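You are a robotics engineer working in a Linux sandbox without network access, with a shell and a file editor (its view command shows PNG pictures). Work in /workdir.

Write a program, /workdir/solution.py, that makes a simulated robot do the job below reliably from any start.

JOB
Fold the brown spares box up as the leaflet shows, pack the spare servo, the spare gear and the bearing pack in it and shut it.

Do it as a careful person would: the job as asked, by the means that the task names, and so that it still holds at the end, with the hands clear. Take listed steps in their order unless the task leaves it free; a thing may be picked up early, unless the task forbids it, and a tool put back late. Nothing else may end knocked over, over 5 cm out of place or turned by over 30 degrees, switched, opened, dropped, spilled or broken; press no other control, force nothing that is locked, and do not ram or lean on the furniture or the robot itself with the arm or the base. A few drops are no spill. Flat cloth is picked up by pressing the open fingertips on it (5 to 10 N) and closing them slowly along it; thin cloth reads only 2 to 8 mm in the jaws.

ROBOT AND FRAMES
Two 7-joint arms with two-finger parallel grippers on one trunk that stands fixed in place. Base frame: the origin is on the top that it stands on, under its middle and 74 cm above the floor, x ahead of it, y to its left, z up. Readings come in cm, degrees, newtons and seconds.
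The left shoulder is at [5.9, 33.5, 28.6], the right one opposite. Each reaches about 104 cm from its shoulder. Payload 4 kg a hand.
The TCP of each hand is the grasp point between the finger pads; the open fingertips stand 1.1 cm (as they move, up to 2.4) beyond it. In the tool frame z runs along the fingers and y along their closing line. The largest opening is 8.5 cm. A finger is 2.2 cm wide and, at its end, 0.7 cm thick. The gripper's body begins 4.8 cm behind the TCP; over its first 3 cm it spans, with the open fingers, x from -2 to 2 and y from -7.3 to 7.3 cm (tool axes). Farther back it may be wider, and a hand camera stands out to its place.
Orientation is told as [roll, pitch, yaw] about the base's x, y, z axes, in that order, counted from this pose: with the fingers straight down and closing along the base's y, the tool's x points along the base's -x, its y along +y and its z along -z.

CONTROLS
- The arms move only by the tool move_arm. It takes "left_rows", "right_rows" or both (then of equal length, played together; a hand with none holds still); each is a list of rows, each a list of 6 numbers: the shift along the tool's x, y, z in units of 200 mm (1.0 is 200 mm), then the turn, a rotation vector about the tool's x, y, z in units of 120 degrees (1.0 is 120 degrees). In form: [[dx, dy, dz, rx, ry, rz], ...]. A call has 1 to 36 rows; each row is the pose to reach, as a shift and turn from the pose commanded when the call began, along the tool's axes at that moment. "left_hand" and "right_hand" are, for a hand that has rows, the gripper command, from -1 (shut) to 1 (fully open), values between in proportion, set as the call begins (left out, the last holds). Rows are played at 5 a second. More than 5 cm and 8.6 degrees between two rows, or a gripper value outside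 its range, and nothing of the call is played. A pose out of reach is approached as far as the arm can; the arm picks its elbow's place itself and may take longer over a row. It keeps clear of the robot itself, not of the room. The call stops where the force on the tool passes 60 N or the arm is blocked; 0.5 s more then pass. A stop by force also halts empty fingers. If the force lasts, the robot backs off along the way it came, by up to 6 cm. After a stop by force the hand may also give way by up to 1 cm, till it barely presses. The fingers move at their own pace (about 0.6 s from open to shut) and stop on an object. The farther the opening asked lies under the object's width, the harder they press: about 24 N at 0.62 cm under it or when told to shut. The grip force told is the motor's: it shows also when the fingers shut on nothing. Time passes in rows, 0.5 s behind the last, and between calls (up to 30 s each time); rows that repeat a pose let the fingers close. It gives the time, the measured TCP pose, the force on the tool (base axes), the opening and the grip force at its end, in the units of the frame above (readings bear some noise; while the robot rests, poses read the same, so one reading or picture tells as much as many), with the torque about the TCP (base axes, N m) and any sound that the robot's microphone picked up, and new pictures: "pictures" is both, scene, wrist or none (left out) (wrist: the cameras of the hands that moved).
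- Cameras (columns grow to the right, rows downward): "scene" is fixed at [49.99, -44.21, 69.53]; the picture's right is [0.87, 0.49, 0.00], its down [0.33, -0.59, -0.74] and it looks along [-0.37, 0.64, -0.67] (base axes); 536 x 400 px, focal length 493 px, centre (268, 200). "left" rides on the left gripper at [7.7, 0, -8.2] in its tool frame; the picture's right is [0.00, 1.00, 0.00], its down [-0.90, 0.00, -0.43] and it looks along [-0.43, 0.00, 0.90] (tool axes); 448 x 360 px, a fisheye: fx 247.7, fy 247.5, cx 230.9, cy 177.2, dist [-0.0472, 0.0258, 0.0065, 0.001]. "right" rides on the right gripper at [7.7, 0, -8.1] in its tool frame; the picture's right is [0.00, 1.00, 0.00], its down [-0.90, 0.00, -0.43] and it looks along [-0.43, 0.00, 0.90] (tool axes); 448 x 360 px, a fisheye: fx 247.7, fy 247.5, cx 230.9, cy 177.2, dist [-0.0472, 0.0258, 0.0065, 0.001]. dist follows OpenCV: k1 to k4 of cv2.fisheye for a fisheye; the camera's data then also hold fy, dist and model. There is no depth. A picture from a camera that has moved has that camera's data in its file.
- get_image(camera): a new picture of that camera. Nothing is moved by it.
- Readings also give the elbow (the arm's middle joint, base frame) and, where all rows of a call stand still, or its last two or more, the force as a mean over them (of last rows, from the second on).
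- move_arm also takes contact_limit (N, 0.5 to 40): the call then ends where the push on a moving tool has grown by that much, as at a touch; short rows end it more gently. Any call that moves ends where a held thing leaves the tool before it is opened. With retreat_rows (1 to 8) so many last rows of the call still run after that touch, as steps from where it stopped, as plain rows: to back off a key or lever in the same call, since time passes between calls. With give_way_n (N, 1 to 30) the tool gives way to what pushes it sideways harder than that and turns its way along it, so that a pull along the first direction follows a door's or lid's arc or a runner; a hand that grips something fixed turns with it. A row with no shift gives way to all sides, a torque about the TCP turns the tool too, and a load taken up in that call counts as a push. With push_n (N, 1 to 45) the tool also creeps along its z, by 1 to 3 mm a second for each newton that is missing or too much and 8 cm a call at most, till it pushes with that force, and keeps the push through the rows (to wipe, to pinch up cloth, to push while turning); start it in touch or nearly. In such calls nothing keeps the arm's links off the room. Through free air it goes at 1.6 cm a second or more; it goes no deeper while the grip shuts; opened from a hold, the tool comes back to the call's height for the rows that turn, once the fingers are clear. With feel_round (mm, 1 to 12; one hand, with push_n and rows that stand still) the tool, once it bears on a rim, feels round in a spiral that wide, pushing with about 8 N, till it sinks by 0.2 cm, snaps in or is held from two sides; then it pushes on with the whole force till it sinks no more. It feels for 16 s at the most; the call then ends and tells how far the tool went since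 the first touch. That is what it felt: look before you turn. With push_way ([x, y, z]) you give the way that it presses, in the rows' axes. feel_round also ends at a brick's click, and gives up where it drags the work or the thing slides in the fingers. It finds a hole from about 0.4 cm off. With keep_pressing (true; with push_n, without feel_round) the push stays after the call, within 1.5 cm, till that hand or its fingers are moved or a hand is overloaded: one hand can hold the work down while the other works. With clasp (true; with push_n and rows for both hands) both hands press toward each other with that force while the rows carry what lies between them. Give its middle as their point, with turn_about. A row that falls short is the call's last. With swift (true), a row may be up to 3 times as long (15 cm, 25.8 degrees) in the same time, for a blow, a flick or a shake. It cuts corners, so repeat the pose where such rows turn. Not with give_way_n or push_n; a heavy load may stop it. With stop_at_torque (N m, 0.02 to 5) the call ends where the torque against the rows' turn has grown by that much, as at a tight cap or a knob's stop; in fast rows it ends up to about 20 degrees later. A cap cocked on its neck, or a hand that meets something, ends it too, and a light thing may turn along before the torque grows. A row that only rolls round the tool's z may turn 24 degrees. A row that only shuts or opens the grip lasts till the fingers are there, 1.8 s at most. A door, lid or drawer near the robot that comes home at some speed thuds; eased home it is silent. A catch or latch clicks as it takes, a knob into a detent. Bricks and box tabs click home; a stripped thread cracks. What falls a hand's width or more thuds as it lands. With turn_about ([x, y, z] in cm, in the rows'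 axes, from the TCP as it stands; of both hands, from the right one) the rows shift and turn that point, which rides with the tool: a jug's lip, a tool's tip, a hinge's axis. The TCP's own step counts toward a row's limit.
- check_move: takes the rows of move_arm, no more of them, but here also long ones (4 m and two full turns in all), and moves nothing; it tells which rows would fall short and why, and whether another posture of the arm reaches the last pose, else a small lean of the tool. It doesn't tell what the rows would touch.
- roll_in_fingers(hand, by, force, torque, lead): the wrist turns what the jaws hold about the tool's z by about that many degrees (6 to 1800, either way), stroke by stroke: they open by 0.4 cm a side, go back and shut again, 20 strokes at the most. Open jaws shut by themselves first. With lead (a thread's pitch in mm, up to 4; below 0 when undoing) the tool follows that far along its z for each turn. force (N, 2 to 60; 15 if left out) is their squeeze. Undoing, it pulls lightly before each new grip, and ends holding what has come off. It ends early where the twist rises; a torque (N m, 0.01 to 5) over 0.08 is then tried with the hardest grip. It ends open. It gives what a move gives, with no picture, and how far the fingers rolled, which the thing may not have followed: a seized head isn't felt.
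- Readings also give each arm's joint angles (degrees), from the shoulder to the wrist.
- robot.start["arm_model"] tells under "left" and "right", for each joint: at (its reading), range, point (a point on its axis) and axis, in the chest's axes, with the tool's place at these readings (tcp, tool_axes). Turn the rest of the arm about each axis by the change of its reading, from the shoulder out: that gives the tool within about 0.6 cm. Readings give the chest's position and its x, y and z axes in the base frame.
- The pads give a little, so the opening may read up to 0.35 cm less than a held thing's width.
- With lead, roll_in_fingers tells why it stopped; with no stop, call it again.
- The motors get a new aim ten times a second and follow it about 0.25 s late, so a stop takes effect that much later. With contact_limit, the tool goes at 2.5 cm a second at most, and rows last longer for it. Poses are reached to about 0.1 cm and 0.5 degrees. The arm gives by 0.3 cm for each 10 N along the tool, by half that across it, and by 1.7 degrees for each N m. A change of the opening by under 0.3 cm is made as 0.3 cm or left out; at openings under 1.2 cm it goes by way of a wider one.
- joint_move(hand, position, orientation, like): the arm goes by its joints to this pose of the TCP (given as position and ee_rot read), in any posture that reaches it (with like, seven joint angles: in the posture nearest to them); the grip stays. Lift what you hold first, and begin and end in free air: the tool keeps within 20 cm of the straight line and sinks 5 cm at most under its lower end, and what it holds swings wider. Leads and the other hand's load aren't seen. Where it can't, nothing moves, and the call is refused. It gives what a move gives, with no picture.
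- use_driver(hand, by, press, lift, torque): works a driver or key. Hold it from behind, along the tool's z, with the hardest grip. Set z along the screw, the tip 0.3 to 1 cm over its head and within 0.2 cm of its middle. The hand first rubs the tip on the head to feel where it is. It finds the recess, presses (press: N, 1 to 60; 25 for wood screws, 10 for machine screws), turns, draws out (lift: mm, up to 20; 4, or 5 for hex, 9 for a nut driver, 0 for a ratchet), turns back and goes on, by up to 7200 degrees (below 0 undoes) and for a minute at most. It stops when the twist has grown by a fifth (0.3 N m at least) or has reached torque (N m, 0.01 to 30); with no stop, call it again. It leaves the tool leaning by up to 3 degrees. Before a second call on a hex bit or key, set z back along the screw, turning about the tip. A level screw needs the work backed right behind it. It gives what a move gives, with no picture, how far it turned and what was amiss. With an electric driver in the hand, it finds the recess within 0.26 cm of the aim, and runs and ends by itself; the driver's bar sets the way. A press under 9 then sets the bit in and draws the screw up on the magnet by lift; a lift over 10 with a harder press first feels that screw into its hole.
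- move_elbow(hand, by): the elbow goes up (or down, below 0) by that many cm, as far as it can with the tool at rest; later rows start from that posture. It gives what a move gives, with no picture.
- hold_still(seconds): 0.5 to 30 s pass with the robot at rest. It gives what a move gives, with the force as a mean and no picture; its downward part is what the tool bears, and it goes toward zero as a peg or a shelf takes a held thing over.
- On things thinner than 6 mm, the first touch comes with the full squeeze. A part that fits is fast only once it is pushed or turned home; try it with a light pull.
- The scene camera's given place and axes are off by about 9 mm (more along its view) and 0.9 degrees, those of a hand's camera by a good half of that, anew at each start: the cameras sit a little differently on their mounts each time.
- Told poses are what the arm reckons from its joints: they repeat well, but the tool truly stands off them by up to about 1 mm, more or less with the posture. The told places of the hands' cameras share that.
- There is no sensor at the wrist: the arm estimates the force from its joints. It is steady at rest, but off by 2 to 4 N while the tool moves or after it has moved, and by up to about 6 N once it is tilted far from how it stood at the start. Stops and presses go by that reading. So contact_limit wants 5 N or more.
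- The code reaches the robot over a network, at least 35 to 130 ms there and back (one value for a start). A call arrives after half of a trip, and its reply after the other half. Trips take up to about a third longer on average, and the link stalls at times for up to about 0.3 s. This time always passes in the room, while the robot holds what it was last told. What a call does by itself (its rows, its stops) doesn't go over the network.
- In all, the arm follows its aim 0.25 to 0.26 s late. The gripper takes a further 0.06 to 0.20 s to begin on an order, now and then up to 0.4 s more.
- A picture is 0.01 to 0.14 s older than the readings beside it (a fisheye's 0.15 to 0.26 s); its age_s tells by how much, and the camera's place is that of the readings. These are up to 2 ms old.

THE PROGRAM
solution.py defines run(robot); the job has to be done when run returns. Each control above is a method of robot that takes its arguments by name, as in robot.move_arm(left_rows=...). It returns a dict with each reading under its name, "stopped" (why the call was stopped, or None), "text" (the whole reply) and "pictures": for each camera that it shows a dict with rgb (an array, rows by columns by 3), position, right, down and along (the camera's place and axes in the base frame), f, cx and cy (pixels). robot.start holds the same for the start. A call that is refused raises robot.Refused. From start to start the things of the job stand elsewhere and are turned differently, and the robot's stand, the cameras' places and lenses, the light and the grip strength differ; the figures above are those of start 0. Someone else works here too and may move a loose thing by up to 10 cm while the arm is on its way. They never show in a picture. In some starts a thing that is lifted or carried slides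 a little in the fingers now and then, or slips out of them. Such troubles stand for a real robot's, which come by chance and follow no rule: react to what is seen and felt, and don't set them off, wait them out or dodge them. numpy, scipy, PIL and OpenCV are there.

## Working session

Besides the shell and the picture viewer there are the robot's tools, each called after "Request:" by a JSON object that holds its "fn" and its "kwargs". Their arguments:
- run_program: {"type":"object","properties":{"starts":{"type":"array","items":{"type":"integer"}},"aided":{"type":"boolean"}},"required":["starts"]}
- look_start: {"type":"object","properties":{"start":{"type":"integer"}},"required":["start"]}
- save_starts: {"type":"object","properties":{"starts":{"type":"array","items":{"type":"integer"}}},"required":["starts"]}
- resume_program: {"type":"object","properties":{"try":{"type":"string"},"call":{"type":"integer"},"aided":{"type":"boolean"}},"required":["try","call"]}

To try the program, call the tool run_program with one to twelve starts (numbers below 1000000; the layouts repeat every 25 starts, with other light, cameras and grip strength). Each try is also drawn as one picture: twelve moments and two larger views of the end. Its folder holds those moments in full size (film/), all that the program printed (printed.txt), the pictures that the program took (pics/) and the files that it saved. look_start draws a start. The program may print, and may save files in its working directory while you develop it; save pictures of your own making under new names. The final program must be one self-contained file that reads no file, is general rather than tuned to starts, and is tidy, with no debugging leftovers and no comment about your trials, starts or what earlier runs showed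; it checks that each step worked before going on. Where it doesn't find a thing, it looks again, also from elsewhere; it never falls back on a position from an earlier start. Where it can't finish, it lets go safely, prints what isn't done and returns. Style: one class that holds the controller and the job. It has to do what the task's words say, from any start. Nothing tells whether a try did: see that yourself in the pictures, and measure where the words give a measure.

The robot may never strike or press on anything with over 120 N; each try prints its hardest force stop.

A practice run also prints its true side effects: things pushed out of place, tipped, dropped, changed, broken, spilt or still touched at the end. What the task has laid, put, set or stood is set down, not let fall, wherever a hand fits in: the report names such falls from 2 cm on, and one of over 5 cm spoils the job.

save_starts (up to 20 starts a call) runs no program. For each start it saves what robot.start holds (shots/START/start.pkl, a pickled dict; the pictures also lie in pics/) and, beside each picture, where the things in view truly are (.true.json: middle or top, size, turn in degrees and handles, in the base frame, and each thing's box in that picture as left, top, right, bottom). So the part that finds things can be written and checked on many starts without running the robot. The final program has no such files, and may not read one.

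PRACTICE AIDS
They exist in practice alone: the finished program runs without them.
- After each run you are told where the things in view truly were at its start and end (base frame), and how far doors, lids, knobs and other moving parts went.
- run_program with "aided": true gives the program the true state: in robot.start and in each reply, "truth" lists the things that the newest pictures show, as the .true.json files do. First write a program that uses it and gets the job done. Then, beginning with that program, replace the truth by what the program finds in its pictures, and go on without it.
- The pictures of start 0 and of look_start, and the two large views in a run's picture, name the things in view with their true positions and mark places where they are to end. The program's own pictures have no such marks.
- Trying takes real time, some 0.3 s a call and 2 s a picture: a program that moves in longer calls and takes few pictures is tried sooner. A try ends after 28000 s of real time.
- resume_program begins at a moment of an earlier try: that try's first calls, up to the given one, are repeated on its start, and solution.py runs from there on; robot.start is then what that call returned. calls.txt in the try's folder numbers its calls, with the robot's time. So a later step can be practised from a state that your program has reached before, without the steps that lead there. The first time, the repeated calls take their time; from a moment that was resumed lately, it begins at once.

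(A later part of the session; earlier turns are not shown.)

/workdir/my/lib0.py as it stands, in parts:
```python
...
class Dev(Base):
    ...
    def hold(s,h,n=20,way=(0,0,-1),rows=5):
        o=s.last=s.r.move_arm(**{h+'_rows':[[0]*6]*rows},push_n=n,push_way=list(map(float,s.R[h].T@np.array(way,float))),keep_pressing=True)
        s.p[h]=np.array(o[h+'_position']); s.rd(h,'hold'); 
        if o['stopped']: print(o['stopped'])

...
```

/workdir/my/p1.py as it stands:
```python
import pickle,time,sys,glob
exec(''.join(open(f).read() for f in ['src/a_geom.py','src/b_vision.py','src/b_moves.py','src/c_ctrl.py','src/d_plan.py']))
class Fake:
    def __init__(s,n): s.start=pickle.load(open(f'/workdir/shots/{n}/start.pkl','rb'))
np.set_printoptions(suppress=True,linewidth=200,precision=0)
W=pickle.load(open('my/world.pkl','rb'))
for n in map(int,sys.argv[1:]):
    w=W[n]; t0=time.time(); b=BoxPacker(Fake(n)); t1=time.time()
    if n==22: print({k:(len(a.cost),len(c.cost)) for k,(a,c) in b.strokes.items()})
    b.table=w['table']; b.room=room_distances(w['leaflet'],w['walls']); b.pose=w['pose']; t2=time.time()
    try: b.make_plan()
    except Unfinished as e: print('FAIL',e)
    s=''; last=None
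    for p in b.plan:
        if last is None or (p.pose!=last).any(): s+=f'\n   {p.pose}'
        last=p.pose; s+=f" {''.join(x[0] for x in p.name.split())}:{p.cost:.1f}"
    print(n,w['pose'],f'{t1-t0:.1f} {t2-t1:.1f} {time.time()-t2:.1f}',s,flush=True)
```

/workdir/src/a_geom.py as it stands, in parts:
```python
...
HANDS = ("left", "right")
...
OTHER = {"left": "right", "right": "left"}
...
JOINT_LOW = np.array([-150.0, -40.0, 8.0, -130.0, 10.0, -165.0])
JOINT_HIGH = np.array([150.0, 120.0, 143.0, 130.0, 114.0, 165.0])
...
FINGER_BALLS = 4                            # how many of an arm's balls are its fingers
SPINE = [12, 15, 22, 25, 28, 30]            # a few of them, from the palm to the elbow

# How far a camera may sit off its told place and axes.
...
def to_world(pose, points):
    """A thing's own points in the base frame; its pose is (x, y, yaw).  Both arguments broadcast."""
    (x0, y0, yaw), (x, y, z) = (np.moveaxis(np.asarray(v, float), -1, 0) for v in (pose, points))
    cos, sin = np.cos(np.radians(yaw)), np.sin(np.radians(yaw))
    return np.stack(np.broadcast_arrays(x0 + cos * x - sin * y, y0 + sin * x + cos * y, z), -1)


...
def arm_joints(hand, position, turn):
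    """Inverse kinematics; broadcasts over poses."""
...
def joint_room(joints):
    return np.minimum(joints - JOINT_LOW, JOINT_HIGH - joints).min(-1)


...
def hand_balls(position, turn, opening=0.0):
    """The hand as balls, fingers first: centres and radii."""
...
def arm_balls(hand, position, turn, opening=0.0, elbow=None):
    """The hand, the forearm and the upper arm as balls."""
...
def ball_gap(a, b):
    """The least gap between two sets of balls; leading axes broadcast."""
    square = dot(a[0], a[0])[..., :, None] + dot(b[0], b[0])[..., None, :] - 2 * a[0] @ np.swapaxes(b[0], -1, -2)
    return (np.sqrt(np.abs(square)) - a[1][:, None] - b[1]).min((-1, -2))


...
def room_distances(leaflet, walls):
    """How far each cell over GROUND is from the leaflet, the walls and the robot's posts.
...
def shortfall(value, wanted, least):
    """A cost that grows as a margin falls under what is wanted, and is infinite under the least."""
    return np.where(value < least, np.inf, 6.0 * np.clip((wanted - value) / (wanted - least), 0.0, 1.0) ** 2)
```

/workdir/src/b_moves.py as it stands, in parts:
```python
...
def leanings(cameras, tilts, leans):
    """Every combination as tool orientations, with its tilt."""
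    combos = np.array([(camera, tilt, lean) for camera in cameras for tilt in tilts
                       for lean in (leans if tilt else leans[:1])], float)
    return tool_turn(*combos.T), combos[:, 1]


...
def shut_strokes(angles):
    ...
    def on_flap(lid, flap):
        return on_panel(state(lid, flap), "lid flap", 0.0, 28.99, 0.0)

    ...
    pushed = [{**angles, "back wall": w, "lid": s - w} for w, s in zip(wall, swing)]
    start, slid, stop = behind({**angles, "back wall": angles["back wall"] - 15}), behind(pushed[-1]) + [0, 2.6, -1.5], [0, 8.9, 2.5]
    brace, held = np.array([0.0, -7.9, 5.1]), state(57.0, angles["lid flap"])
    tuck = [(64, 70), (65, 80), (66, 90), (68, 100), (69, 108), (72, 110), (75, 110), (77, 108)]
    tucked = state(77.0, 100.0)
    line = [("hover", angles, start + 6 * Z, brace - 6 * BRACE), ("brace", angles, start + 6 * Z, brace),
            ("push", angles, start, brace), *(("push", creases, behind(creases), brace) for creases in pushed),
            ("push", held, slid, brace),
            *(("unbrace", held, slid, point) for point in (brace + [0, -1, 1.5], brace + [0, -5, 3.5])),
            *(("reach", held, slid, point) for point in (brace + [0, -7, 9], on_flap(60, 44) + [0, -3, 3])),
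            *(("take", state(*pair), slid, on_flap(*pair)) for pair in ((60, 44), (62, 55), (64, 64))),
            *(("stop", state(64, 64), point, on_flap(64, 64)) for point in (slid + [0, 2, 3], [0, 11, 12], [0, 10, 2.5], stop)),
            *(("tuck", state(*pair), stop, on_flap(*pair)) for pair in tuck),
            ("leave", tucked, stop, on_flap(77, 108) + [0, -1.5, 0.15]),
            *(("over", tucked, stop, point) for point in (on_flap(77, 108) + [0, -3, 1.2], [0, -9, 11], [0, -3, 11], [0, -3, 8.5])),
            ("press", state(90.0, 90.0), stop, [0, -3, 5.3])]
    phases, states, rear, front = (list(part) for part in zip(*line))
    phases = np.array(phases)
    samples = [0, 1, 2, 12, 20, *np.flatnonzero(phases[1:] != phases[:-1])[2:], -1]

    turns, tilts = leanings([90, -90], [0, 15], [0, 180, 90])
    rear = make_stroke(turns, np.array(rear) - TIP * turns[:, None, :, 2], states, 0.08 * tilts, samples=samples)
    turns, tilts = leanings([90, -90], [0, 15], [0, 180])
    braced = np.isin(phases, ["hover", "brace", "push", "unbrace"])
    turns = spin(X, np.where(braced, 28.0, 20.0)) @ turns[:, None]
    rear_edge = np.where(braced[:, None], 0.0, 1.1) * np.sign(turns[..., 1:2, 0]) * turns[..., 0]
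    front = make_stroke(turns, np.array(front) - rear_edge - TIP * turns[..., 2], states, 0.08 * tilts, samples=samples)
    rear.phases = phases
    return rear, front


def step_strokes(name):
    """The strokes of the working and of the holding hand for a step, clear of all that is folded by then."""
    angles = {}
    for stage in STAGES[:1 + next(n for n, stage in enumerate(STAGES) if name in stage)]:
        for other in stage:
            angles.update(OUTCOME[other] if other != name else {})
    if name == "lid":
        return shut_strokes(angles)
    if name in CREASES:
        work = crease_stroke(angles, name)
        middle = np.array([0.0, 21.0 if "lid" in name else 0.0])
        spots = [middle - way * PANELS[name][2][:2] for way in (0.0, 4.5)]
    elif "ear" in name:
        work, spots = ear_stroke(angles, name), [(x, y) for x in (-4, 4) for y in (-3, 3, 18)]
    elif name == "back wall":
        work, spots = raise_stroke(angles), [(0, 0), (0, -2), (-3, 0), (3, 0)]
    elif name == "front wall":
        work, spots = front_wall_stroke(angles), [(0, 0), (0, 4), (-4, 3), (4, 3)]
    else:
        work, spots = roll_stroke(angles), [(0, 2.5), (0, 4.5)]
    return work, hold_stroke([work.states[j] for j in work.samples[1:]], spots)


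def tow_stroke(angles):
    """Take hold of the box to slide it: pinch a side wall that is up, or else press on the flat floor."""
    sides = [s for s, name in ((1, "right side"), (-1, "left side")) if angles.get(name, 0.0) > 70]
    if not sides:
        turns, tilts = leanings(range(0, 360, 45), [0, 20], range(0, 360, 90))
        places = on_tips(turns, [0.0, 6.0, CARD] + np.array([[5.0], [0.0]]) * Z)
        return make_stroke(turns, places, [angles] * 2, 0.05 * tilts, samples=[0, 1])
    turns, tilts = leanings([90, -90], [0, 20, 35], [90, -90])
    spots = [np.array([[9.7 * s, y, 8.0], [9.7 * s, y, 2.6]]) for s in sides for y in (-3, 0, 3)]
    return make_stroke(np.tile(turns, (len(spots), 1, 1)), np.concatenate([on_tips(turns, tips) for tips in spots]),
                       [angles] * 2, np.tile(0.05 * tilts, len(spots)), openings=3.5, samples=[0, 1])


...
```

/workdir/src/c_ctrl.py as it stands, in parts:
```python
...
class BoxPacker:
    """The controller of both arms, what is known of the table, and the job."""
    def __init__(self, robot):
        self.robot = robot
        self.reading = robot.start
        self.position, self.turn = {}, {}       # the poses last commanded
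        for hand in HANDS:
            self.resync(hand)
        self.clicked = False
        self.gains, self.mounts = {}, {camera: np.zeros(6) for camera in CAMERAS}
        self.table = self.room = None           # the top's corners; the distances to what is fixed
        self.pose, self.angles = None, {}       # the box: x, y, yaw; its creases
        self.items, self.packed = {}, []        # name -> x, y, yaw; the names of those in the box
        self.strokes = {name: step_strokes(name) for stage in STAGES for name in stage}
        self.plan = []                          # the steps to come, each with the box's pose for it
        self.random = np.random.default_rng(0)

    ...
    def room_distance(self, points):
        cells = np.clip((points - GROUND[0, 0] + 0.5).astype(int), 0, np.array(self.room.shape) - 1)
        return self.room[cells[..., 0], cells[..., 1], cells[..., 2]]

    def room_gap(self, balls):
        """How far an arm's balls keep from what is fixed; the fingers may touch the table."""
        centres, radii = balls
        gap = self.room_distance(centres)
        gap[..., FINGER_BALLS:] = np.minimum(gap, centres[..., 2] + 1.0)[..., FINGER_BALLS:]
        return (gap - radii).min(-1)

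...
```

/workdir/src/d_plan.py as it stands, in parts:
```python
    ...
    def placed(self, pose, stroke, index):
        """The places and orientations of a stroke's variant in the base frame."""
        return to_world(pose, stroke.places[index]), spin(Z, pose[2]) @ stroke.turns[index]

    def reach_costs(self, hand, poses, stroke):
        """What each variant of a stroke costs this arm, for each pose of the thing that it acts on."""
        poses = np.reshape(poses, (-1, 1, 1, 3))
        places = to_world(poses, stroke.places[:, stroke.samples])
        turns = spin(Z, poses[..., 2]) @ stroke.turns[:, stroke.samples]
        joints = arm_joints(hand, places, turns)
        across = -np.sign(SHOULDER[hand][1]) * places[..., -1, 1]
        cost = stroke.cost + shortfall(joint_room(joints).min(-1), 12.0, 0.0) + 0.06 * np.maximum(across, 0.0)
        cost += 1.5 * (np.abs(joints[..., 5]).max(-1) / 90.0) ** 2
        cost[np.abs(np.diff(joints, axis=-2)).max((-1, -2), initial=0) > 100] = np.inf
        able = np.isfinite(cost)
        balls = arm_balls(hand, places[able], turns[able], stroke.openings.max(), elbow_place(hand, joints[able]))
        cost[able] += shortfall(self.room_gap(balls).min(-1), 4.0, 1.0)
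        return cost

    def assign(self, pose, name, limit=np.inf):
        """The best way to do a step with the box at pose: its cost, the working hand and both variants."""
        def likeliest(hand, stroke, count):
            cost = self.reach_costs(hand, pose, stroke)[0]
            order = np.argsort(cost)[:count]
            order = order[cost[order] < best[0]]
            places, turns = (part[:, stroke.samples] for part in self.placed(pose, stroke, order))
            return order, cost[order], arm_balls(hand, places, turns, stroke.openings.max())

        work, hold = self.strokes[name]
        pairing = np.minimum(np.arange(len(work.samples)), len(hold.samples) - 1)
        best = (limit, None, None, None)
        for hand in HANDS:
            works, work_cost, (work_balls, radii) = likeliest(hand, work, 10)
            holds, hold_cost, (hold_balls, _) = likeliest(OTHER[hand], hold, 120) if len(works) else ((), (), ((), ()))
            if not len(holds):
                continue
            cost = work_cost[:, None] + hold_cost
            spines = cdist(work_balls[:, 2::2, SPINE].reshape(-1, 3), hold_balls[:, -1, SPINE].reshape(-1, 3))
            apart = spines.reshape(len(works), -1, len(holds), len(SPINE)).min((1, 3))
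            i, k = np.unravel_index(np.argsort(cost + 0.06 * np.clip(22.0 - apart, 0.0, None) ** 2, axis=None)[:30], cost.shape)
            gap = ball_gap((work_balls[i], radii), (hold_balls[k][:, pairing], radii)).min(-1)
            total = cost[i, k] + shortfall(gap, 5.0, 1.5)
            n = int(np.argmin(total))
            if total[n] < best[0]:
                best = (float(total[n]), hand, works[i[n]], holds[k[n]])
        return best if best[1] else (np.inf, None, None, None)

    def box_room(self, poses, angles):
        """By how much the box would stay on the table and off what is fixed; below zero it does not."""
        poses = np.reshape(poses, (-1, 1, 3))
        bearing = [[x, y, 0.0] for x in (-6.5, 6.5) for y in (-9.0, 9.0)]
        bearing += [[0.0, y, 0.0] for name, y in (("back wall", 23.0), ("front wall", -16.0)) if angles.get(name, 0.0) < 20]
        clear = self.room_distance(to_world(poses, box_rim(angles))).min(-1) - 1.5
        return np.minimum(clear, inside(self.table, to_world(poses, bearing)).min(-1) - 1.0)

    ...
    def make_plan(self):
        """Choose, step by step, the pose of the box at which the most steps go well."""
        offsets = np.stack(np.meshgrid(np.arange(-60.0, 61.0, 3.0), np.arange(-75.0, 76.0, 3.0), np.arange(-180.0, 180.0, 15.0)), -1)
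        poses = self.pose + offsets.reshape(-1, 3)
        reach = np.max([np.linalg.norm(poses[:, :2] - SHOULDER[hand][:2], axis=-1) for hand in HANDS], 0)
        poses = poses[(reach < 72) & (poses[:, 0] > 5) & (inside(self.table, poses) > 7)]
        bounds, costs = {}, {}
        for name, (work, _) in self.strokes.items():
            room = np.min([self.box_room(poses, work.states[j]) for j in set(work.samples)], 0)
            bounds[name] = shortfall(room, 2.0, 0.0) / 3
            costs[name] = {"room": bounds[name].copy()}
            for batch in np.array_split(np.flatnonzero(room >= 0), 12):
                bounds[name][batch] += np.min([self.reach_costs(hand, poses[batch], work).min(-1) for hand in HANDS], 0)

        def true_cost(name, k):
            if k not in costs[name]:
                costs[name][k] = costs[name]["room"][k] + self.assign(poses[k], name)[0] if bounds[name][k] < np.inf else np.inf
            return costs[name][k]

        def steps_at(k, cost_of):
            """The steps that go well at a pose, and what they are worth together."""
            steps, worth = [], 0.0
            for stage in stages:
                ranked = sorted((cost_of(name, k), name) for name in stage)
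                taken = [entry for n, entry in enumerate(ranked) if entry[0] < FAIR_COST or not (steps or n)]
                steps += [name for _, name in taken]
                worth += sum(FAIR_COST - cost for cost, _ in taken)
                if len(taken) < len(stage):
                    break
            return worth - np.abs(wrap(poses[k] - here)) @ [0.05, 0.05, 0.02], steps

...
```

```bash
cd /workdir && cat > my/p2.py <<'E'
exec(open('my/p1.py').read().split('for n in map')[0])
np.set_printoptions(precision=2)
n=int(sys.argv[1]); w=W[n]; b=BoxPacker(Fake(n)); b.table=w['table']; b.room=room_distances(w['leaflet'],w['walls']); b.pose=w['pose']
def show(pose,name):
    pose=np.array(pose,float); c,h,i,k=b.assign(pose,name); work,hold=b.strokes[name]
    if h is None:
        print(name,pose,'none',[(hh,b.reach_costs(hh,pose,work).min().round(1),b.reach_costs(OTHER[hh],pose,hold).min().round(1)) for hh in HANDS]); return
    P,R=b.placed(pose,work,i); Q,S=b.placed(pose,hold,k)
    pairing = np.minimum(np.arange(len(work.samples)), len(hold.samples) - 1)
    g=ball_gap(arm_balls(h,P[work.samples],R[work.samples]),arm_balls(OTHER[h],Q[hold.samples][pairing],S[hold.samples][pairing]))
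    print(name,pose,round(c,1),h,'own',work.cost[i].round(1),hold.cost[k].round(1),'reach',b.reach_costs(h,pose,work)[0,i].round(1),b.reach_costs(OTHER[h],pose,hold)[0,k].round(1),'gap',g.round(1),'cam',work.turns[i,-1][:,0],hold.turns[k,-1][:,0],hold.turns[k,-1][:,2])
if __name__=='__main__':
    for p in([25.7,-6,7],[30,-14,-6],[30,-5,0],[30,5,0]): show(p,'wall top'); show(p,'lid')
    print(b.strokes['lid'][0].cost,b.strokes['lid'][1].cost,b.strokes['wall top'][0].cost)
E
python my/p2.py 22
```

```text
wall top [25.7 -6.   7. ] 12.7 left own 1.8 5.5 reach 2.8 6.1 gap [3.3 2.2 2.4 4.7 2.4 2.3 3.6] cam [-0. -1.  0.] [-0.38  0.74 -0.55] [ 0.41 -0.41 -0.82]
lid [25.7 -6.   7. ] none [('left', np.float64(inf), np.float64(2.7)), ('right', np.float64(1.6), np.float64(2.3))]
wall top [ 30. -14.  -6.] 8.3 right own 1.8 3.2 reach 4.3 3.7 gap [15.5 17.4 15.3  9.   4.3  4.5  5.9] cam [-0. -1.  0.] [ 0.5   0.71 -0.5 ] [-0.   -0.57 -0.82]
lid [ 30. -14.  -6.] 7.5 left own 1.2 1.6 reach 4.7 2.7 gap [31.5 30.6 29.6 16.9  9.4  6.9 10.8  8.1  4.4 13.1 11.2 12.7  8.8  8. ] cam [ 0.    0.97 -0.26] [-0.   -0.94 -0.34] [-0.26  0.33 -0.91]
wall top [30. -5.  0.] 10.4 right own 1.8 3.2 reach 4.5 5.6 gap [15.5 17.4 15.3  9.   4.3  4.5  5.9] cam [-0. -1.  0.] [ 0.5   0.71 -0.5 ] [-0.   -0.57 -0.82]
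lid [30. -5.  0.] 11.1 left own 1.2 1.6 reach 8.1 2.8 gap [31.5 30.6 29.6 16.9  9.4  6.9 10.8  8.1  4.4 13.1 11.2 12.7  8.8  8. ] cam [ 0.    0.97 -0.26] [-0.   -0.94 -0.34] [-0.26  0.33 -0.91]
wall top [30.  5.  0.] 13.1 right own 0.0 6.4 reach 3.9 6.5 gap [12.4 15.8 12.7  7.6  3.1  2.7  3.3] cam [-0. -1.  0.] [ 0.91 -0.09 -0.41] [-0.41 -0.41 -0.82]
lid [30.  5.  0.] 10.4 left own 1.2 1.6 reach 7.0 3.2 gap [31.5 30.6 29.6 16.9  9.4  6.9 10.8  8.1  4.4 13.1 11.2 12.7  8.8  8. ] cam [ 0.    0.97 -0.26] [-0.   -0.94 -0.34] [-0.26  0.33 -0.91]
[1.2  4.99 1.2 ] [0.02 2.15 2.15 0.02 1.62 1.62] [0.   1.85 1.85 7.03 7.03 0.   1.85 1.85 7.03 7.03]
```

```bash
cd /workdir && python - <<'E'
s=open('src/d_plan.py').read()
old=s[s.index('    def assign'):s.index('    def box_room')]
s=s.replace(old,'''    def assign(self, pose, name):
        """The best way to do a step with the box at pose: its cost, the working hand and both variants."""
        def balls(hand, stroke, variants, samples):
            places, turns = (part[:, samples] for part in self.placed(pose, stroke, variants))
            return arm_balls(hand, places, turns, stroke.openings.max())

        step, best = self.steps[name], (np.inf, None, None, None)
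        for hand in HANDS:
            cost = self.reach_costs(hand, pose, step.work).T - step.least
            if cost.min() + step.hold.cost.min() >= best[0]:
                continue
            cost = cost + self.reach_costs(OTHER[hand], pose, step.hold)
            i, k = np.unravel_index(np.argsort(cost + step.crowding, axis=None)[:16], cost.shape)
            gap = ball_gap(balls(hand, step.work, i, step.work.samples), balls(OTHER[hand], step.hold, k, step.beside))
            total = cost[i, k] + shortfall(gap.min(-1), *HAND_MARGIN)
            n = int(np.argmin(total))
            if total[n] < best[0]:
                best = (float(total[n]), hand, i[n], k[n])
        return best

''')
s=s.replace('''        for name, (work, _) in self.strokes.items():
            room = np.min([self.box_room(poses, work.states[j]) for j in set(work.samples)], 0)
''','''        for name, step in self.steps.items():
            room = np.min([self.box_room(poses, step.work.states[j]) for j in set(step.work.samples)], 0)
''')
s=s.replace('''                bounds[name][batch] += np.min([self.reach_costs(hand, poses[batch], work).min(-1) for hand in HANDS], 0)
''','''                cost = np.min([self.reach_costs(hand, poses[batch], step.work) for hand in HANDS], 0)
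                bounds[name][batch] += (cost + (step.hold.cost + step.crowding).min(1)).min(1) - step.least
''')
s=s.replace("@ [0.05, 0.05, 0.02], steps","@ ([0.08, 0.08, 0.04] if angles else [0.25, 0.25, 0.0]), steps")
open('src/d_plan.py','w').write(s)
s=open('src/c_ctrl.py').read()
s=s.replace("self.strokes = {name: step_strokes(name) for","self.steps = {name: make_step(name) for")
open('src/c_ctrl.py','w').write(s)
s=open('src/b_moves.py').read()
s=s.replace('''def tow_stroke''','''def make_step(name):
    """A step's two strokes, with what each pair of their variants costs for the hands being close."""
    work, hold = step_strokes(name)
    beside = np.array(hold.samples)[np.minimum(np.arange(len(work.samples)), len(hold.samples) - 1)]
    holding = hand_balls(hold.places[:, beside], hold.turns[:, beside])
    gaps = [ball_gap(hand_balls(places[work.samples], turns[work.samples], work.openings.max()), holding).min(-1)
            for places, turns in zip(work.places, work.turns)]
    crowding = shortfall(np.array(gaps), *HAND_MARGIN)
    return SimpleNamespace(work=work, hold=hold, beside=beside, crowding=crowding,
                           least=(work.cost[:, None] + hold.cost + crowding).min())


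def tow_stroke''')
s=s.replace("states, 0.08 * tilts, samples=samples)\n    turns, tilts = leanings([90, -90], [0, 15], [0, 180])","states, 0.08 * tilts, samples=samples,\n                       touching=FINGER_BALLS + 8)\n    turns, tilts = leanings([90, -90], [0, 15], [0, 180])")
open('src/b_moves.py','w').write(s)
s=open('src/a_geom.py').read()
s=s.replace('''SPINE = [12, 15, 22, 25, 28, 30]            # a few of them, from the palm to the elbow
''','''HAND_MARGIN = (4.5, 1.2)                    # what the two arms should keep apart, and must
''')
open('src/a_geom.py','w').write(s)
s=open('my/p1.py').read()
s=s.replace("{k:(len(a.cost),len(c.cost)) for k,(a,c) in b.strokes.items()}","{k:(a.crowding.shape,round(float(a.least),1)) for k,a in b.steps.items()}")
open('my/p1.py','w').write(s)
E
export OMP_NUM_THREADS=1; (timeout 550 python my/p1.py 22 0 1 2 3 4 5 6 > my/o1.txt 2>&1 &  timeout 550 python my/p1.py 14 16 23 7 8 9 10 11 > my/o2.txt 2>&1; wait); cat my/o1.txt my/o2.txt
```

```text
{'right side': ((10, 154), 0.5), 'left side': ((10, 154), 0.5), 'right front ear': ((24, 345), 0.2), 'left front ear': ((24, 345), 0.2), 'right back ear': ((24, 337), 0.2), 'left back ear': ((24, 337), 0.2), 'inner wall': ((10, 136), 0.2), 'front wall': ((10, 154), 0.8), 'wall top': ((10, 84), 3.4), 'right lid wing': ((10, 152), 1.4), 'left lid wing': ((10, 152), 1.4), 'lid flap': ((10, 148), 0.7), 'back wall': ((10, 22), 0.8), 'lid': ((5, 6), 1.3)}
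22 [ 25. -21.  12.] 2.0 0.9 15.0 
   [31. -0. 12.] rs:1.1 ls:5.9 rfe:0.2 lbe:0.5 rbe:1.1 lfe:5.7 iw:2.7 fw:2.4 wt:5.7 rlw:4.7 llw:4.7 lf:6.0 bw:5.8
   [ 25.  -0. -63.] l:2.8
0 [16. 14.  9.] 2.1 0.9 13.1 
   [22. 14.  9.] rs:2.6 ls:6.9 rfe:1.3 rbe:7.1
   [19. 11. 39.] lbe:4.2 lfe:6.0 iw:1.6 fw:5.1 wt:6.7
   [ 16. -10. -36.] lf:1.0 rlw:1.8 llw:3.4 bw:3.0
   [  10.  -16. -111.] l:13.9
1 [ 15. -15. 167.] 2.2 1.0 19.7 
   [ 18. -15. 167.] rs:6.6
   [39. 27. 47.] ls:5.0 lbe:2.2 lfe:2.2 rbe:4.1 rfe:6.4 iw:3.2 fw:3.6 wt:6.2 lf:7.0
   [ 33.  24. 137.] rlw:2.1 llw:2.2
   [ 36.  30. 137.] bw:2.9 l:7.4
2 [ 16.  16. 176.] 2.2 1.0 15.2 
   [ 28. -23. 176.] ls:5.5 rs:7.4 rfe:2.7 lfe:4.7 lbe:7.3
   [ 31. -23. 221.] rbe:8.5 iw:1.6 fw:3.3 wt:7.8 lf:3.7 rlw:6.7 llw:7.0 bw:5.3 l:5.7
3 [17.  6. -8.] 2.0 0.9 11.9 
   [23. 12. -8.] rs:1.8 ls:3.7 rfe:0.6 rbe:3.3
   [  23.    3. -188.] lfe:0.5 lbe:1.0 iw:5.2 fw:4.4
   [ 17.  -9. -38.] wt:11.4 lf:1.4 rlw:2.1 llw:2.9 bw:1.9
   [ 17. -12. -68.] l:12.2
4 [ 25. -30. -15.] 2.3 1.0 18.2 
   [ 28.   3. -15.] rs:1.3 ls:6.5 rfe:0.1 lbe:0.8 rbe:2.3 lfe:5.2 iw:5.3 fw:4.1 wt:7.1 rlw:3.0 lf:3.9
   [ 19.  -9. -45.] llw:2.9 bw:1.1
   [ 25.  -3. -45.] l:4.3
5 [ 20.  -9. 166.] 2.3 0.9 21.7 
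   [ 26.  12. 166.] ls:3.5 rs:4.1 lfe:0.7 lbe:1.9
   [ 26.  24. 316.] rfe:1.1 rbe:1.5 iw:1.8 fw:3.3 wt:6.2 lf:3.2 rlw:5.9 llw:6.7 bw:4.4 l:6.0
6 [  9. -17. 168.] 2.3 0.9 14.1 
   [ 12. -20. 168.] ls:14.9
   [ 36.  31. 108.] rs:7.1 lfe:1.4 rfe:1.5 lbe:5.3
   [ 27.  25. 318.] rbe:1.5 iw:1.8 fw:3.3 wt:6.8 lf:3.5 rlw:6.0 llw:6.7 bw:4.5 l:7.0
14 [ 27.  36. 122.] 2.1 0.9 9.0 
   [ 30.  33. 122.] rs:8.8
   [ 33.  33. 107.] ls:11.8 lfe:1.6 rfe:2.7 lbe:4.4
   [ 36.  30. 287.] rbe:8.5 iw:5.1 fw:4.9 wt:7.3 lf:3.5 rlw:6.5 llw:7.5 bw:4.5 l:6.4
16 [ 27.  39. 151.] 2.1 1.0 12.5 
   [ 27.  36. 151.] ls:8.9
   [45. 27. 91.] rs:7.5 rfe:2.6 lfe:3.2 rbe:5.5 lbe:5.6 iw:3.2 fw:6.3 wt:6.6 rlw:7.0
   [ 30.  24. 301.] lf:2.5 llw:6.7 bw:3.4 l:3.9
FAIL no place was found where both arms can fold the right side
23 [  11.   17. -165.] 2.1 1.0 10.6 
7 [14. 17. -6.] 2.1 1.0 12.1 
   [23. 11. -6.] rs:1.8 ls:2.9 rfe:0.5 rbe:4.0
   [20. 11. 39.] lbe:4.2 lfe:5.3 iw:1.8 fw:5.2 wt:7.0
   [ 17. -10. -36.] lf:1.1 rlw:1.9 llw:3.2 bw:1.9
   [  8. -16. -81.] l:10.0
8 [25. 14.  1.] 2.4 0.9 13.9 
   [34.  8.  1.] rs:2.1 ls:4.0 rfe:0.4 lfe:0.5 lbe:1.1 rbe:2.8 iw:1.2 fw:2.8 wt:4.3 rlw:4.6 lf:4.8 llw:8.0 bw:5.4 l:5.2
9 [ 26. -26. -20.] 2.2 0.9 17.3 
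   [ 32.   1. -20.] rs:1.1 ls:2.2 rfe:0.1 lbe:0.7 rbe:0.7 lfe:1.4 iw:3.9 fw:2.8 wt:5.3 rlw:2.8 lf:3.0 llw:4.6 bw:3.8
   [ 32.  -2. -80.] l:1.5
10 [  6. -14. 182.] 2.2 1.0 21.8 
   [ 18.  10. 182.] ls:4.4
   [36. 19. 47.] rs:4.5 lfe:1.2 lbe:1.8 rfe:3.6 rbe:4.7 iw:4.8 fw:4.8 wt:4.4
   [ 18.  -5. 332.] rlw:2.4 lf:3.8 llw:4.6 bw:2.8
   [ 33.  13. 347.] l:5.4
FAIL no place was found where both arms can fold the right side
11 [   9.   16. -171.] 2.4 1.0 13.2 
```

```bash
cd /workdir && cat > my/p2.py <<'E'
exec(open('my/p1.py').read().split('for n in map')[0])
np.set_printoptions(precision=1)
def load(n):
    global b
    w=W[n]; b=BoxPacker(Fake(n)); b.table=w['table']; b.room=room_distances(w['leaflet'],w['walls']); b.pose=w['pose']
def show(pose,name):
    pose=np.array(pose,float); c,h,i,k=b.assign(pose,name); st=b.steps[name]; work,hold=st.work,st.hold
    if h is None:
        print(name,pose,'none',[(hh,float(b.reach_costs(hh,pose,work).min().round(1)),float(b.reach_costs(OTHER[hh],pose,hold).min().round(1))) for hh in HANDS]); return
    print(name,pose,round(c,1),'crowd',st.crowding[i,k].round(1))
    for hh,s,v in((h,work,i),(OTHER[h],hold,k)):
        P,R=b.placed(pose,s,v); P,R=P[s.samples],R[s.samples]; q=arm_joints(hh,P,R); rm=np.minimum(q-JOINT_LOW,JOINT_HIGH-q).min(0)
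        print('  ',hh,'own',s.cost[v].round(1),'reach',b.reach_costs(hh,pose,s)[0,v].round(1),'jroom',rm.round(),'gap',b.room_gap(arm_balls(hh,P,R)).min().round(1),'cam',s.turns[v,-1][:,0],'z',s.turns[v,-1][:,2])
if __name__=='__main__':
    load(0)
    for p in([10,-16,-111],[20,0,-90],[22,0,-60],[22,-10,-30],[22,-14,0],[22,10,0],[20,0,90]): show(p,'lid')
E
python my/p2.py
```

```text
lid [  10.  -16. -111.] 11.2 crowd 0.1
   left own 1.2 reach 3.2 jroom [ 74.  50.   9. 116.   9. 116.] gap 4.1 cam [ 0.   1.  -0.3] z [-0.  -0.3 -1. ]
   right own 0.0 reach 9.2 jroom [ 20.  53.   1. 102.  21. 139.] gap 1.6 cam [-0.  -0.9 -0.3] z [ 0.   0.3 -0.9]
lid [ 20.   0. -90.] none [('left', 1.6, inf), ('right', 1.6, inf)]
lid [ 22.   0. -60.] none [('left', 2.0, inf), ('right', 1.6, 4.2)]
lid [ 22. -10. -30.] none [('left', 1.5, inf), ('right', 1.2, inf)]
lid [ 22. -14.   0.] none [('left', 1.4, 8.4), ('right', 1.3, inf)]
lid [22. 10.  0.] none [('left', 9.0, 4.3), ('right', inf, 0.1)]
lid [20.  0. 90.] none [('left', inf, 0.3), ('right', inf, 0.3)]
```

```bash
cd /workdir && python - <<'E'
s=open('src/b_moves.py').read()
s=s.replace('''    turns, tilts = leanings([90, -90], [0, 15], [0, 180, 90])
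''','''    turns, tilts = leanings([90, -90], [0, 15, 27], [0, 180, 90])
''')
s=s.replace('''    turns, tilts = leanings([90, -90], [0, 15], [0, 180])
    braced''','''    turns, tilts = leanings([90, -90], [0, 15, 27], [0, 180])
    braced''')
s=s.replace("(brace + [0, -1, 1.5], brace + [0, -5, 3.5])","(brace + [0, -1, 1.5], brace + [0, -3.5, 3.5])")
s=s.replace("(brace + [0, -7, 9], on_flap(60, 44) + [0, -3, 3])","(brace + [0, -4, 8.5], on_flap(60, 44) + [0, -2, 2.5])")
open('src/b_moves.py','w').write(s)
s=open('src/d_plan.py').read()
s=s.replace("shortfall(joint_room(joints).min(-1), 12.0, 0.0)","shortfall(joint_room(joints).min(-1), 9.0, 0.0)")
old=s[s.index('        bearing = [[x, y'):s.index('        clear = self.room_distance(to_world(poses, box_rim')]
s=s.replace(old,'''        bearing = [[x, y, 0.0] for x in (-6.5, 6.5) for y in (-9.0, 9.0)] + [[0.0, 14.0, 0.0]] + list(needed)
''')
s=s.replace("def box_room(self, poses, angles):","def box_room(self, poses, angles, needed=()):")
s=s.replace('''"""By how much the box would stay on the table and off what is fixed; below zero it does not."""''','''"""By how much the box, and some needed points, would stay on the table and off what is fixed."""''')
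s=s.replace('''            room = np.min([self.box_room(poses, step.work.states[j]) for j in set(step.work.samples)], 0)
''','''            room = np.min([self.box_room(poses, step.work.states[j], step.support) for j in set(step.work.samples)], 0)
''')
open('src/d_plan.py','w').write(s)
s=open('src/b_moves.py').read()
s=s.replace('''    return SimpleNamespace(work=work, hold=hold, beside=beside, crowding=crowding,
''','''    support = [[x, y, 0.0] for x in (-6.0, 6.0) for y in {"inner wall": [-15.0], "back wall": [22.0]}.get(name, [25.0] * ("lid " in name))]
    return SimpleNamespace(work=work, hold=hold, beside=beside, crowding=crowding, support=support,
''')
s=s.replace("[(x, y) for x in (-4, 4) for y in (-3, 3, 18)]","[(x, y) for x in (-4, 4) for y in (-3, 3, 10)]")
open('src/b_moves.py','w').write(s)
E
export OMP_NUM_THREADS=1; (timeout 550 python my/p1.py 22 0 3 7 1 6 > my/o1.txt 2>&1 &  timeout 550 python my/p1.py 14 16 23 11 10 2 > my/o2.txt 2>&1; wait); cat my/o1.txt my/o2.txt
```

```text
{'right side': ((10, 154), 0.5), 'left side': ((10, 154), 0.5), 'right front ear': ((24, 259), 0.2), 'left front ear': ((24, 259), 0.2), 'right back ear': ((24, 205), 0.8), 'left back ear': ((24, 205), 0.8), 'inner wall': ((10, 136), 0.2), 'front wall': ((10, 154), 0.8), 'wall top': ((10, 84), 3.4), 'right lid wing': ((10, 152), 1.4), 'left lid wing': ((10, 152), 1.4), 'lid flap': ((10, 148), 0.7), 'back wall': ((10, 22), 0.8), 'lid': ((7, 8), 1.3)}
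22 [ 25. -21.  12.] 2.1 0.9 23.2 
   [31. -0. 12.] rs:1.1 ls:5.9 rfe:0.5 lbe:0.6 rbe:3.1 lfe:6.2 iw:2.0 fw:2.4 wt:5.7 rlw:3.9 llw:4.7 lf:6.0 bw:5.2
   [ 25.  -0. -63.] l:1.4
0 [16. 14.  9.] 1.7 1.0 11.6 
   [22. 14.  9.] rs:2.2 ls:6.9 rfe:1.4 rbe:5.8
   [ 22.   2. 174.] lfe:0.9 lbe:1.5 iw:4.8 fw:4.3
   [  22.    5. -171.] wt:10.8 llw:4.0 rlw:5.1 lf:6.9 bw:5.5
   [  22.   20. -171.] l:8.5
3 [17.  6. -8.] 2.7 1.4 12.7 
   [23. 12. -8.] rs:1.8 ls:3.7 rfe:1.4 rbe:3.8
   [  23.    0. -188.] lfe:1.0 lbe:1.7 iw:3.8 fw:4.3 wt:7.6 llw:6.9 rlw:7.1
   [  20.    0. -173.] lf:5.9 bw:5.9
   [  23.   18. -173.] l:8.4
7 [14. 17. -6.] 1.7 0.9 12.4 
   [23. 11. -6.] rs:1.8 ls:2.9 rfe:1.3 rbe:3.9
   [  23.    2. -186.] lbe:0.7 lfe:0.9 iw:4.3 fw:4.3
   [  20.    5. -171.] wt:12.2 llw:2.9 rlw:3.7 lf:6.3 bw:7.5
   [  23.   20. -171.] l:8.2
1 [ 15. -15. 167.] 1.9 1.0 21.1 
   [ 18. -15. 167.] rs:6.6
   [ 30.  18. 302.] ls:9.2 rfe:0.7 rbe:1.0 lbe:6.0 lfe:7.6 iw:3.8 fw:2.6 wt:5.4 llw:6.3 rlw:7.9
   [ 24.  24. 302.] lf:2.9 bw:3.6 l:5.5
6 [  9. -17. 168.] 1.7 0.9 14.6 
   [ 12. -20. 168.] ls:13.6
   [ 36.  31. 108.] rs:7.1 rfe:1.9 lfe:2.8 lbe:4.7
   [ 27.  25. 303.] rbe:2.0 iw:2.6 fw:4.6 wt:6.4 lf:7.2 rlw:7.2 llw:7.4 bw:6.4 l:4.9
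14 [ 27.  36. 122.] 2.3 1.0 13.8 
   [ 30.  33. 122.] rs:8.8
   [ 33.  33. 107.] ls:11.8 lfe:3.0 rfe:3.3 lbe:3.7
   [ 36.  30. 287.] rbe:9.3 iw:5.1 fw:4.9 wt:7.3 lf:3.5 rlw:6.3 llw:7.5 bw:4.5 l:5.9
16 [ 27.  39. 151.] 3.7 1.6 19.1 
   [ 27.  36. 151.] ls:8.9
   [45. 27. 91.] rs:7.5 rfe:3.2 lfe:4.2 lbe:5.0 rbe:6.1 iw:3.2 fw:6.3 wt:6.6 rlw:6.8
   [ 27.  24. 301.] lf:2.5 llw:6.7 bw:3.2 l:3.7
FAIL no place was found where both arms can fold the right side
23 [  11.   17. -165.] 1.7 0.9 11.1 
FAIL no place was found where both arms can fold the right side
11 [   9.   16. -171.] 1.6 0.9 13.0 
10 [  6. -14. 182.] 1.8 1.5 22.1 
   [ 18.  10. 182.] ls:4.0
   [ 30.  16. 317.] rs:6.0 rfe:0.6 rbe:1.0 lfe:1.3 lbe:7.1 iw:1.4 fw:2.8 wt:6.9 lf:5.4 llw:7.3
   [ 21.  13. 302.] rlw:2.2 bw:3.0
   [ 27.  25. 317.] l:5.0
2 [ 16.  16. 176.] 1.9 0.9 13.6 
   [ 31. -26. 176.] ls:4.0 rs:7.5 lfe:1.4 rfe:1.4 lbe:5.3
   [ 31. -23. 221.] rbe:7.1 iw:1.6 fw:3.3 wt:7.8 lf:3.7 rlw:6.7 llw:7.0 bw:5.3 l:5.7
```

```bash
cd /workdir && cat > my/p3.py <<'E'
exec(open('my/p2.py').read().split("if __name__")[0])
n=int(sys.argv[1]); load(n); print(W[n]['leaflet'],W[n]['pose'])
yaw=float(sys.argv[3]) if len(sys.argv)>3 else b.pose[2]
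for name in sys.argv[2].split(','):
    print(name); ys=np.arange(45,-46,-4.); print('    '+''.join(f'{y:4.0f}' for y in ys))
    st=b.steps[name]
    for x in np.arange(42,5,-3.):
        s=f'{x:4.0f}'
        for y in ys:
            p=np.array([x,y,yaw]); r=min(b.box_room(p,st.work.states[j],st.support)[0] for j in set(st.work.samples))
            if r<0: s+='   .'; continue
            c=b.assign(p,name)[0]
            s+=f'{c:4.0f}' if c<np.inf else ('   w' if min(b.reach_costs(h,p,st.work).min() for h in HANDS)==np.inf else '   h')
        print(s)
E
python my/p3.py 23 "right side,left side"; python my/p3.py 0 "left front ear,wall top,lid" 0
```

```text
[ 42.   5. -88.] [  10.7   16.8 -164.6]
right side
      45  41  37  33  29  25  21  17  13   9   5   1  -3  -7 -11 -15 -19 -23 -27 -31 -35 -39 -43
  42   .   .   .   .   .   .   .   .   .   .   .   .   .   .   .   .   .   .   .   .   .   .   .
  39   .   .   .   .   .   .   .   .   .   .   .   .   .   .   .   .   .   .   .   .   .   .   .
  36   .   .   .   .   .   .   .   .   .   .   .   .   .   .   .   .   .   .   .   .   .   .   .
  33   .   .   .   .   .   .   .   .   .   .   .   .   .   .   .   .   .   .   .   .   .   .   .
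  30   .   .   .   .   .   .   .   .   .   .   .   .   .   .   .   .   .   .   .   .   .   .   .
  27   .   .   .   .   .   .   .   .   .   .   .   .   .   .   .   .   .   .   .   .   .   .   .
  24   .   .   .   .   .   .   .   .   .   .   .   .   .   .   .   .   .   .   .   .   .   .   .
  21   .   .   .   .   .   .   .   .   .   .   .   .   .   .   .   .   .   .   .   .   .   .   .
  18   .   .   .   .   .   .   .   .   .   .   .   .   .   .   .   .   .   .   .   .   .   .   .
  15   .   .   .   .   .   .   .   .   .   .   .   .   .   .   .   .   .   .   .   .   .   .   .
  12   .   .   .   .   .   .   .   .   .   .   .   .   .   .   .   .   .   .   .   .   .   .   .
   9   .   .   .   .   .   .   .   .   .   .   .   .   .   .   .   .   .   .   .   .   .   .   .
   6   .   .   .   .   w   w   .   .   .   .   .   .   .   .   .   .   .   .   .   .   .   .   .
left side
      45  41  37  33  29  25  21  17  13   9   5   1  -3  -7 -11 -15 -19 -23 -27 -31 -35 -39 -43
  42   .   .   .   .   .   .   .   .   .   .   .   .   .   .   .   .   .   .   .   .   .   .   .
  39   .   .   .   .   .   .   .   .   .   .   .   .   .   .   .   .   .   .   .   .   .   .   .
  36   .   .   .   .   .   .   .   .   .   .   .   .   .   .   .   .   .   .   .   .   .   .   .
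  33   .   .   .   .   .   .   .   .   .   .   .   .   .   .   .   .   .   .   .   .   .   .   .
  30   .   .   .   .   .   .   .   .   .   .   .   .   .   .   .   .   .   .   .   .   .   .   .
  27   .   .   .   .   .   .   .   .   .   .   .   .   .   .   .   .   .   .   .   .   .   .   .
  24   .   .   .   .   .   .   .   .   .   .   .   .   .   .   .   .   .   .   .   .   .   .   .
  21   .   .   .   .   .   .   .   .   .   .   .   .   .   .   .   .   .   .   .   .   .   .   .
  18   .   .   .   .   .   .   .   .   .   .   .   .   .   .   .   .   .   .   .   .   .   .   .
  15   .   .   .   .   .   .   .   .   .   .   .   .   .   .   .   .   .   .   .   .   .   .   .
  12   .   .   .   .   .   .   .   .   .   .   .   .   .   .   .   .   .   .   .   .   .   .   .
   9   .   .   .   h   h  21   .   .   .   .   .   .   .   .   .   .   .   .   .   .   .   .   .
   6  15   w   w   .   .   .   .   .   .   .   .   .   .   .  12   7   .   8   h   w   .   .   .
[-20.  26.  96.] [15.9 13.7  8.7]
left front ear
      45  41  37  33  29  25  21  17  13   9   5   1  -3  -7 -11 -15 -19 -23 -27 -31 -35 -39 -43
  42   .   .   .   .   .   .   .   .   .   .   .   .   .   .   .   .   .   .   .   .   .   .   .
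  39   .   .   .   .   .   .   .   .   .   .   .   .   .   .   .   .   .   .   .   .   .   .   .
  36   .   .   .   .   .   .   .   .   .   .   .   .   .   .   .   .   .   .   .   .   .   .   .
  33   .   .   .   .   .   .   .   .   .   .   .   .   .   .   .   .   .   .   .   .   .   .   .
  30   .   .   .   .   .   .   .   .   .   .   .   .   .   .   .   .   .   .   .   .   .   .   .
  27   .   .   .   .   .   .   .   .   .   .   .   .   .   .   .   .   .   .   .   .   .   .   .
  24   w   w   w   9   4   2   2   6   w   w   7   h   h   h   h   w   w   w   w   w   .   .   .
  21   .   .   .   .   .   .   3   w   w   w  11   h   h   h   w   w   .   .   .   .   .   .   .
  18   .   .   .   .   .   .   .   w   w   w   w   h   h   h   w   .   .   .   .   .   .   .   .
  15   .   .   .   .   .   .   .   .   .   .   .   .   .   .   .   .   .   .   .   .   .   .   .
  12   .   .   .   .   .   .   .   .   .   .   .   .   .   .   .   .   .   .   .   .   .   .   .
   9   .   .   .   .   .   .   .   .   .   .   .   .   .   .   .   w   .   .   .   .   .   .   .
   6   .   .   .   .   .   .   .   .   .   .   .   .   .   .   .   .   .   .   .   .   .   .   .
wall top
      45  41  37  33  29  25  21  17  13   9   5   1  -3  -7 -11 -15 -19 -23 -27 -31 -35 -39 -43
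  42   .   .   .   .   .   .   .   .   .   .   .   .   .   .   .   .   .   .   .   .   .   .   .
  39   .   .   .   .   .   .   .   .   .   .   .   .   .   .   .   .   .   .   .   .   .   .   .
  36   .   .   .   .   .   .   .   .   .   .   .   .   .   .   .   .   .   .   .   .   .   .   .
  33   .   .   .   .   .   .   .   .   .   .   .   .   .   .   .   .   .   .   .   .   .   .   .
  30   .   .   .   .   .   .   .   .   .   .   .   .   .   .   .   .   .   .   .   .   .   .   .
  27   .   .   .   .   .   .   .   .   .   .   .   .   .   .   .   .   .   .   .   .   .   .   .
  24   h   h   9   8  11  10   8   9   8   8   7   8  10  10  13  15  13  12  10  10   .   .   .
  21   .   .   .   .   .   .  10  10  10   9   9  10  13  16  15  15   .   .   .   .   .   .   .
  18   .   .   .   .   .   .   .  16   .  16   .  14  16  17  24  19   .   .   .   .   .   .   .
  15   .   .   .   .   .   .   .   h   .   .   .   .   .   .   .   .   .   .   .   .   .   .   .
  12   .   .   .   .   .   .   .   .   .   .   .   .   .   .   .   .   .   .   .   .   .   .   .
   9   .   .   .   .   .   .   .   .   .   .   .   .   .   .   .   .   .   .   .   .   .   .   .
   6   .   .   .   .   .   .   .   .   .   .   .   .   .   .   .   .   .   .   .   .   .   .   .
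lid
      45  41  37  33  29  25  21  17  13   9   5   1  -3  -7 -11 -15 -19 -23 -27 -31 -35 -39 -43
  42   .   .   .   .   .   .   .   .   .   .   .   .   .   .   .   .   .   .   .   .   .   .   .
  39   .   .   .   .   .   .   .   .   .   .   .   .   .   .   .   .   .   .   .   .   .   .   .
  36   .   .   .   .   .   .   .   .   .   .   .   .   .   .   .   .   .   .   .   .   .   .   .
  33   .   .   .   .   .   .   .   .   .   .   .   .   .   .   .   .   .   .   .   .   .   .   .
  30   .   .   .   .   .   .   .   .   .   .   .   .   .   .   .   .   .   .   .   .   .   .   .
  27   .   .   .   .   .   .   .   .   .   .   .   .   .   .   .   .   .   .   .   .   .   .   .
  24   4   4   5  10  19  19  19   h   h   h   h   h   h   h   h  14  10   8   8   8   .   .   .
  21   .   .   .   .   .   .   .   .   .   h   h   h   h   h   h  16  12   .   .   .   .   .   .
  18   .   .   .   .   .   .   .   .   .   .   .   .   .   .   .   .   .   .   .   .   .   .   .
  15   .   .   .   .   .   .   .   .   .   .   .   .   .   .   .   .   .   .   .   .   .   .   .
  12   .   .   .   .   .   .   .   .   .   .   .   .   .   .   .   .   .   .   .   .   .   .   .
   9   .   .   .   .   .   .   .   .   .   .   .   .   .   .   .   .   .   .   .   .   .   .   .
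   6   .   .   .   .   .   .   .   .   .   .   .   .   .   .   .   .   .   .   .   .   .   .   .
```

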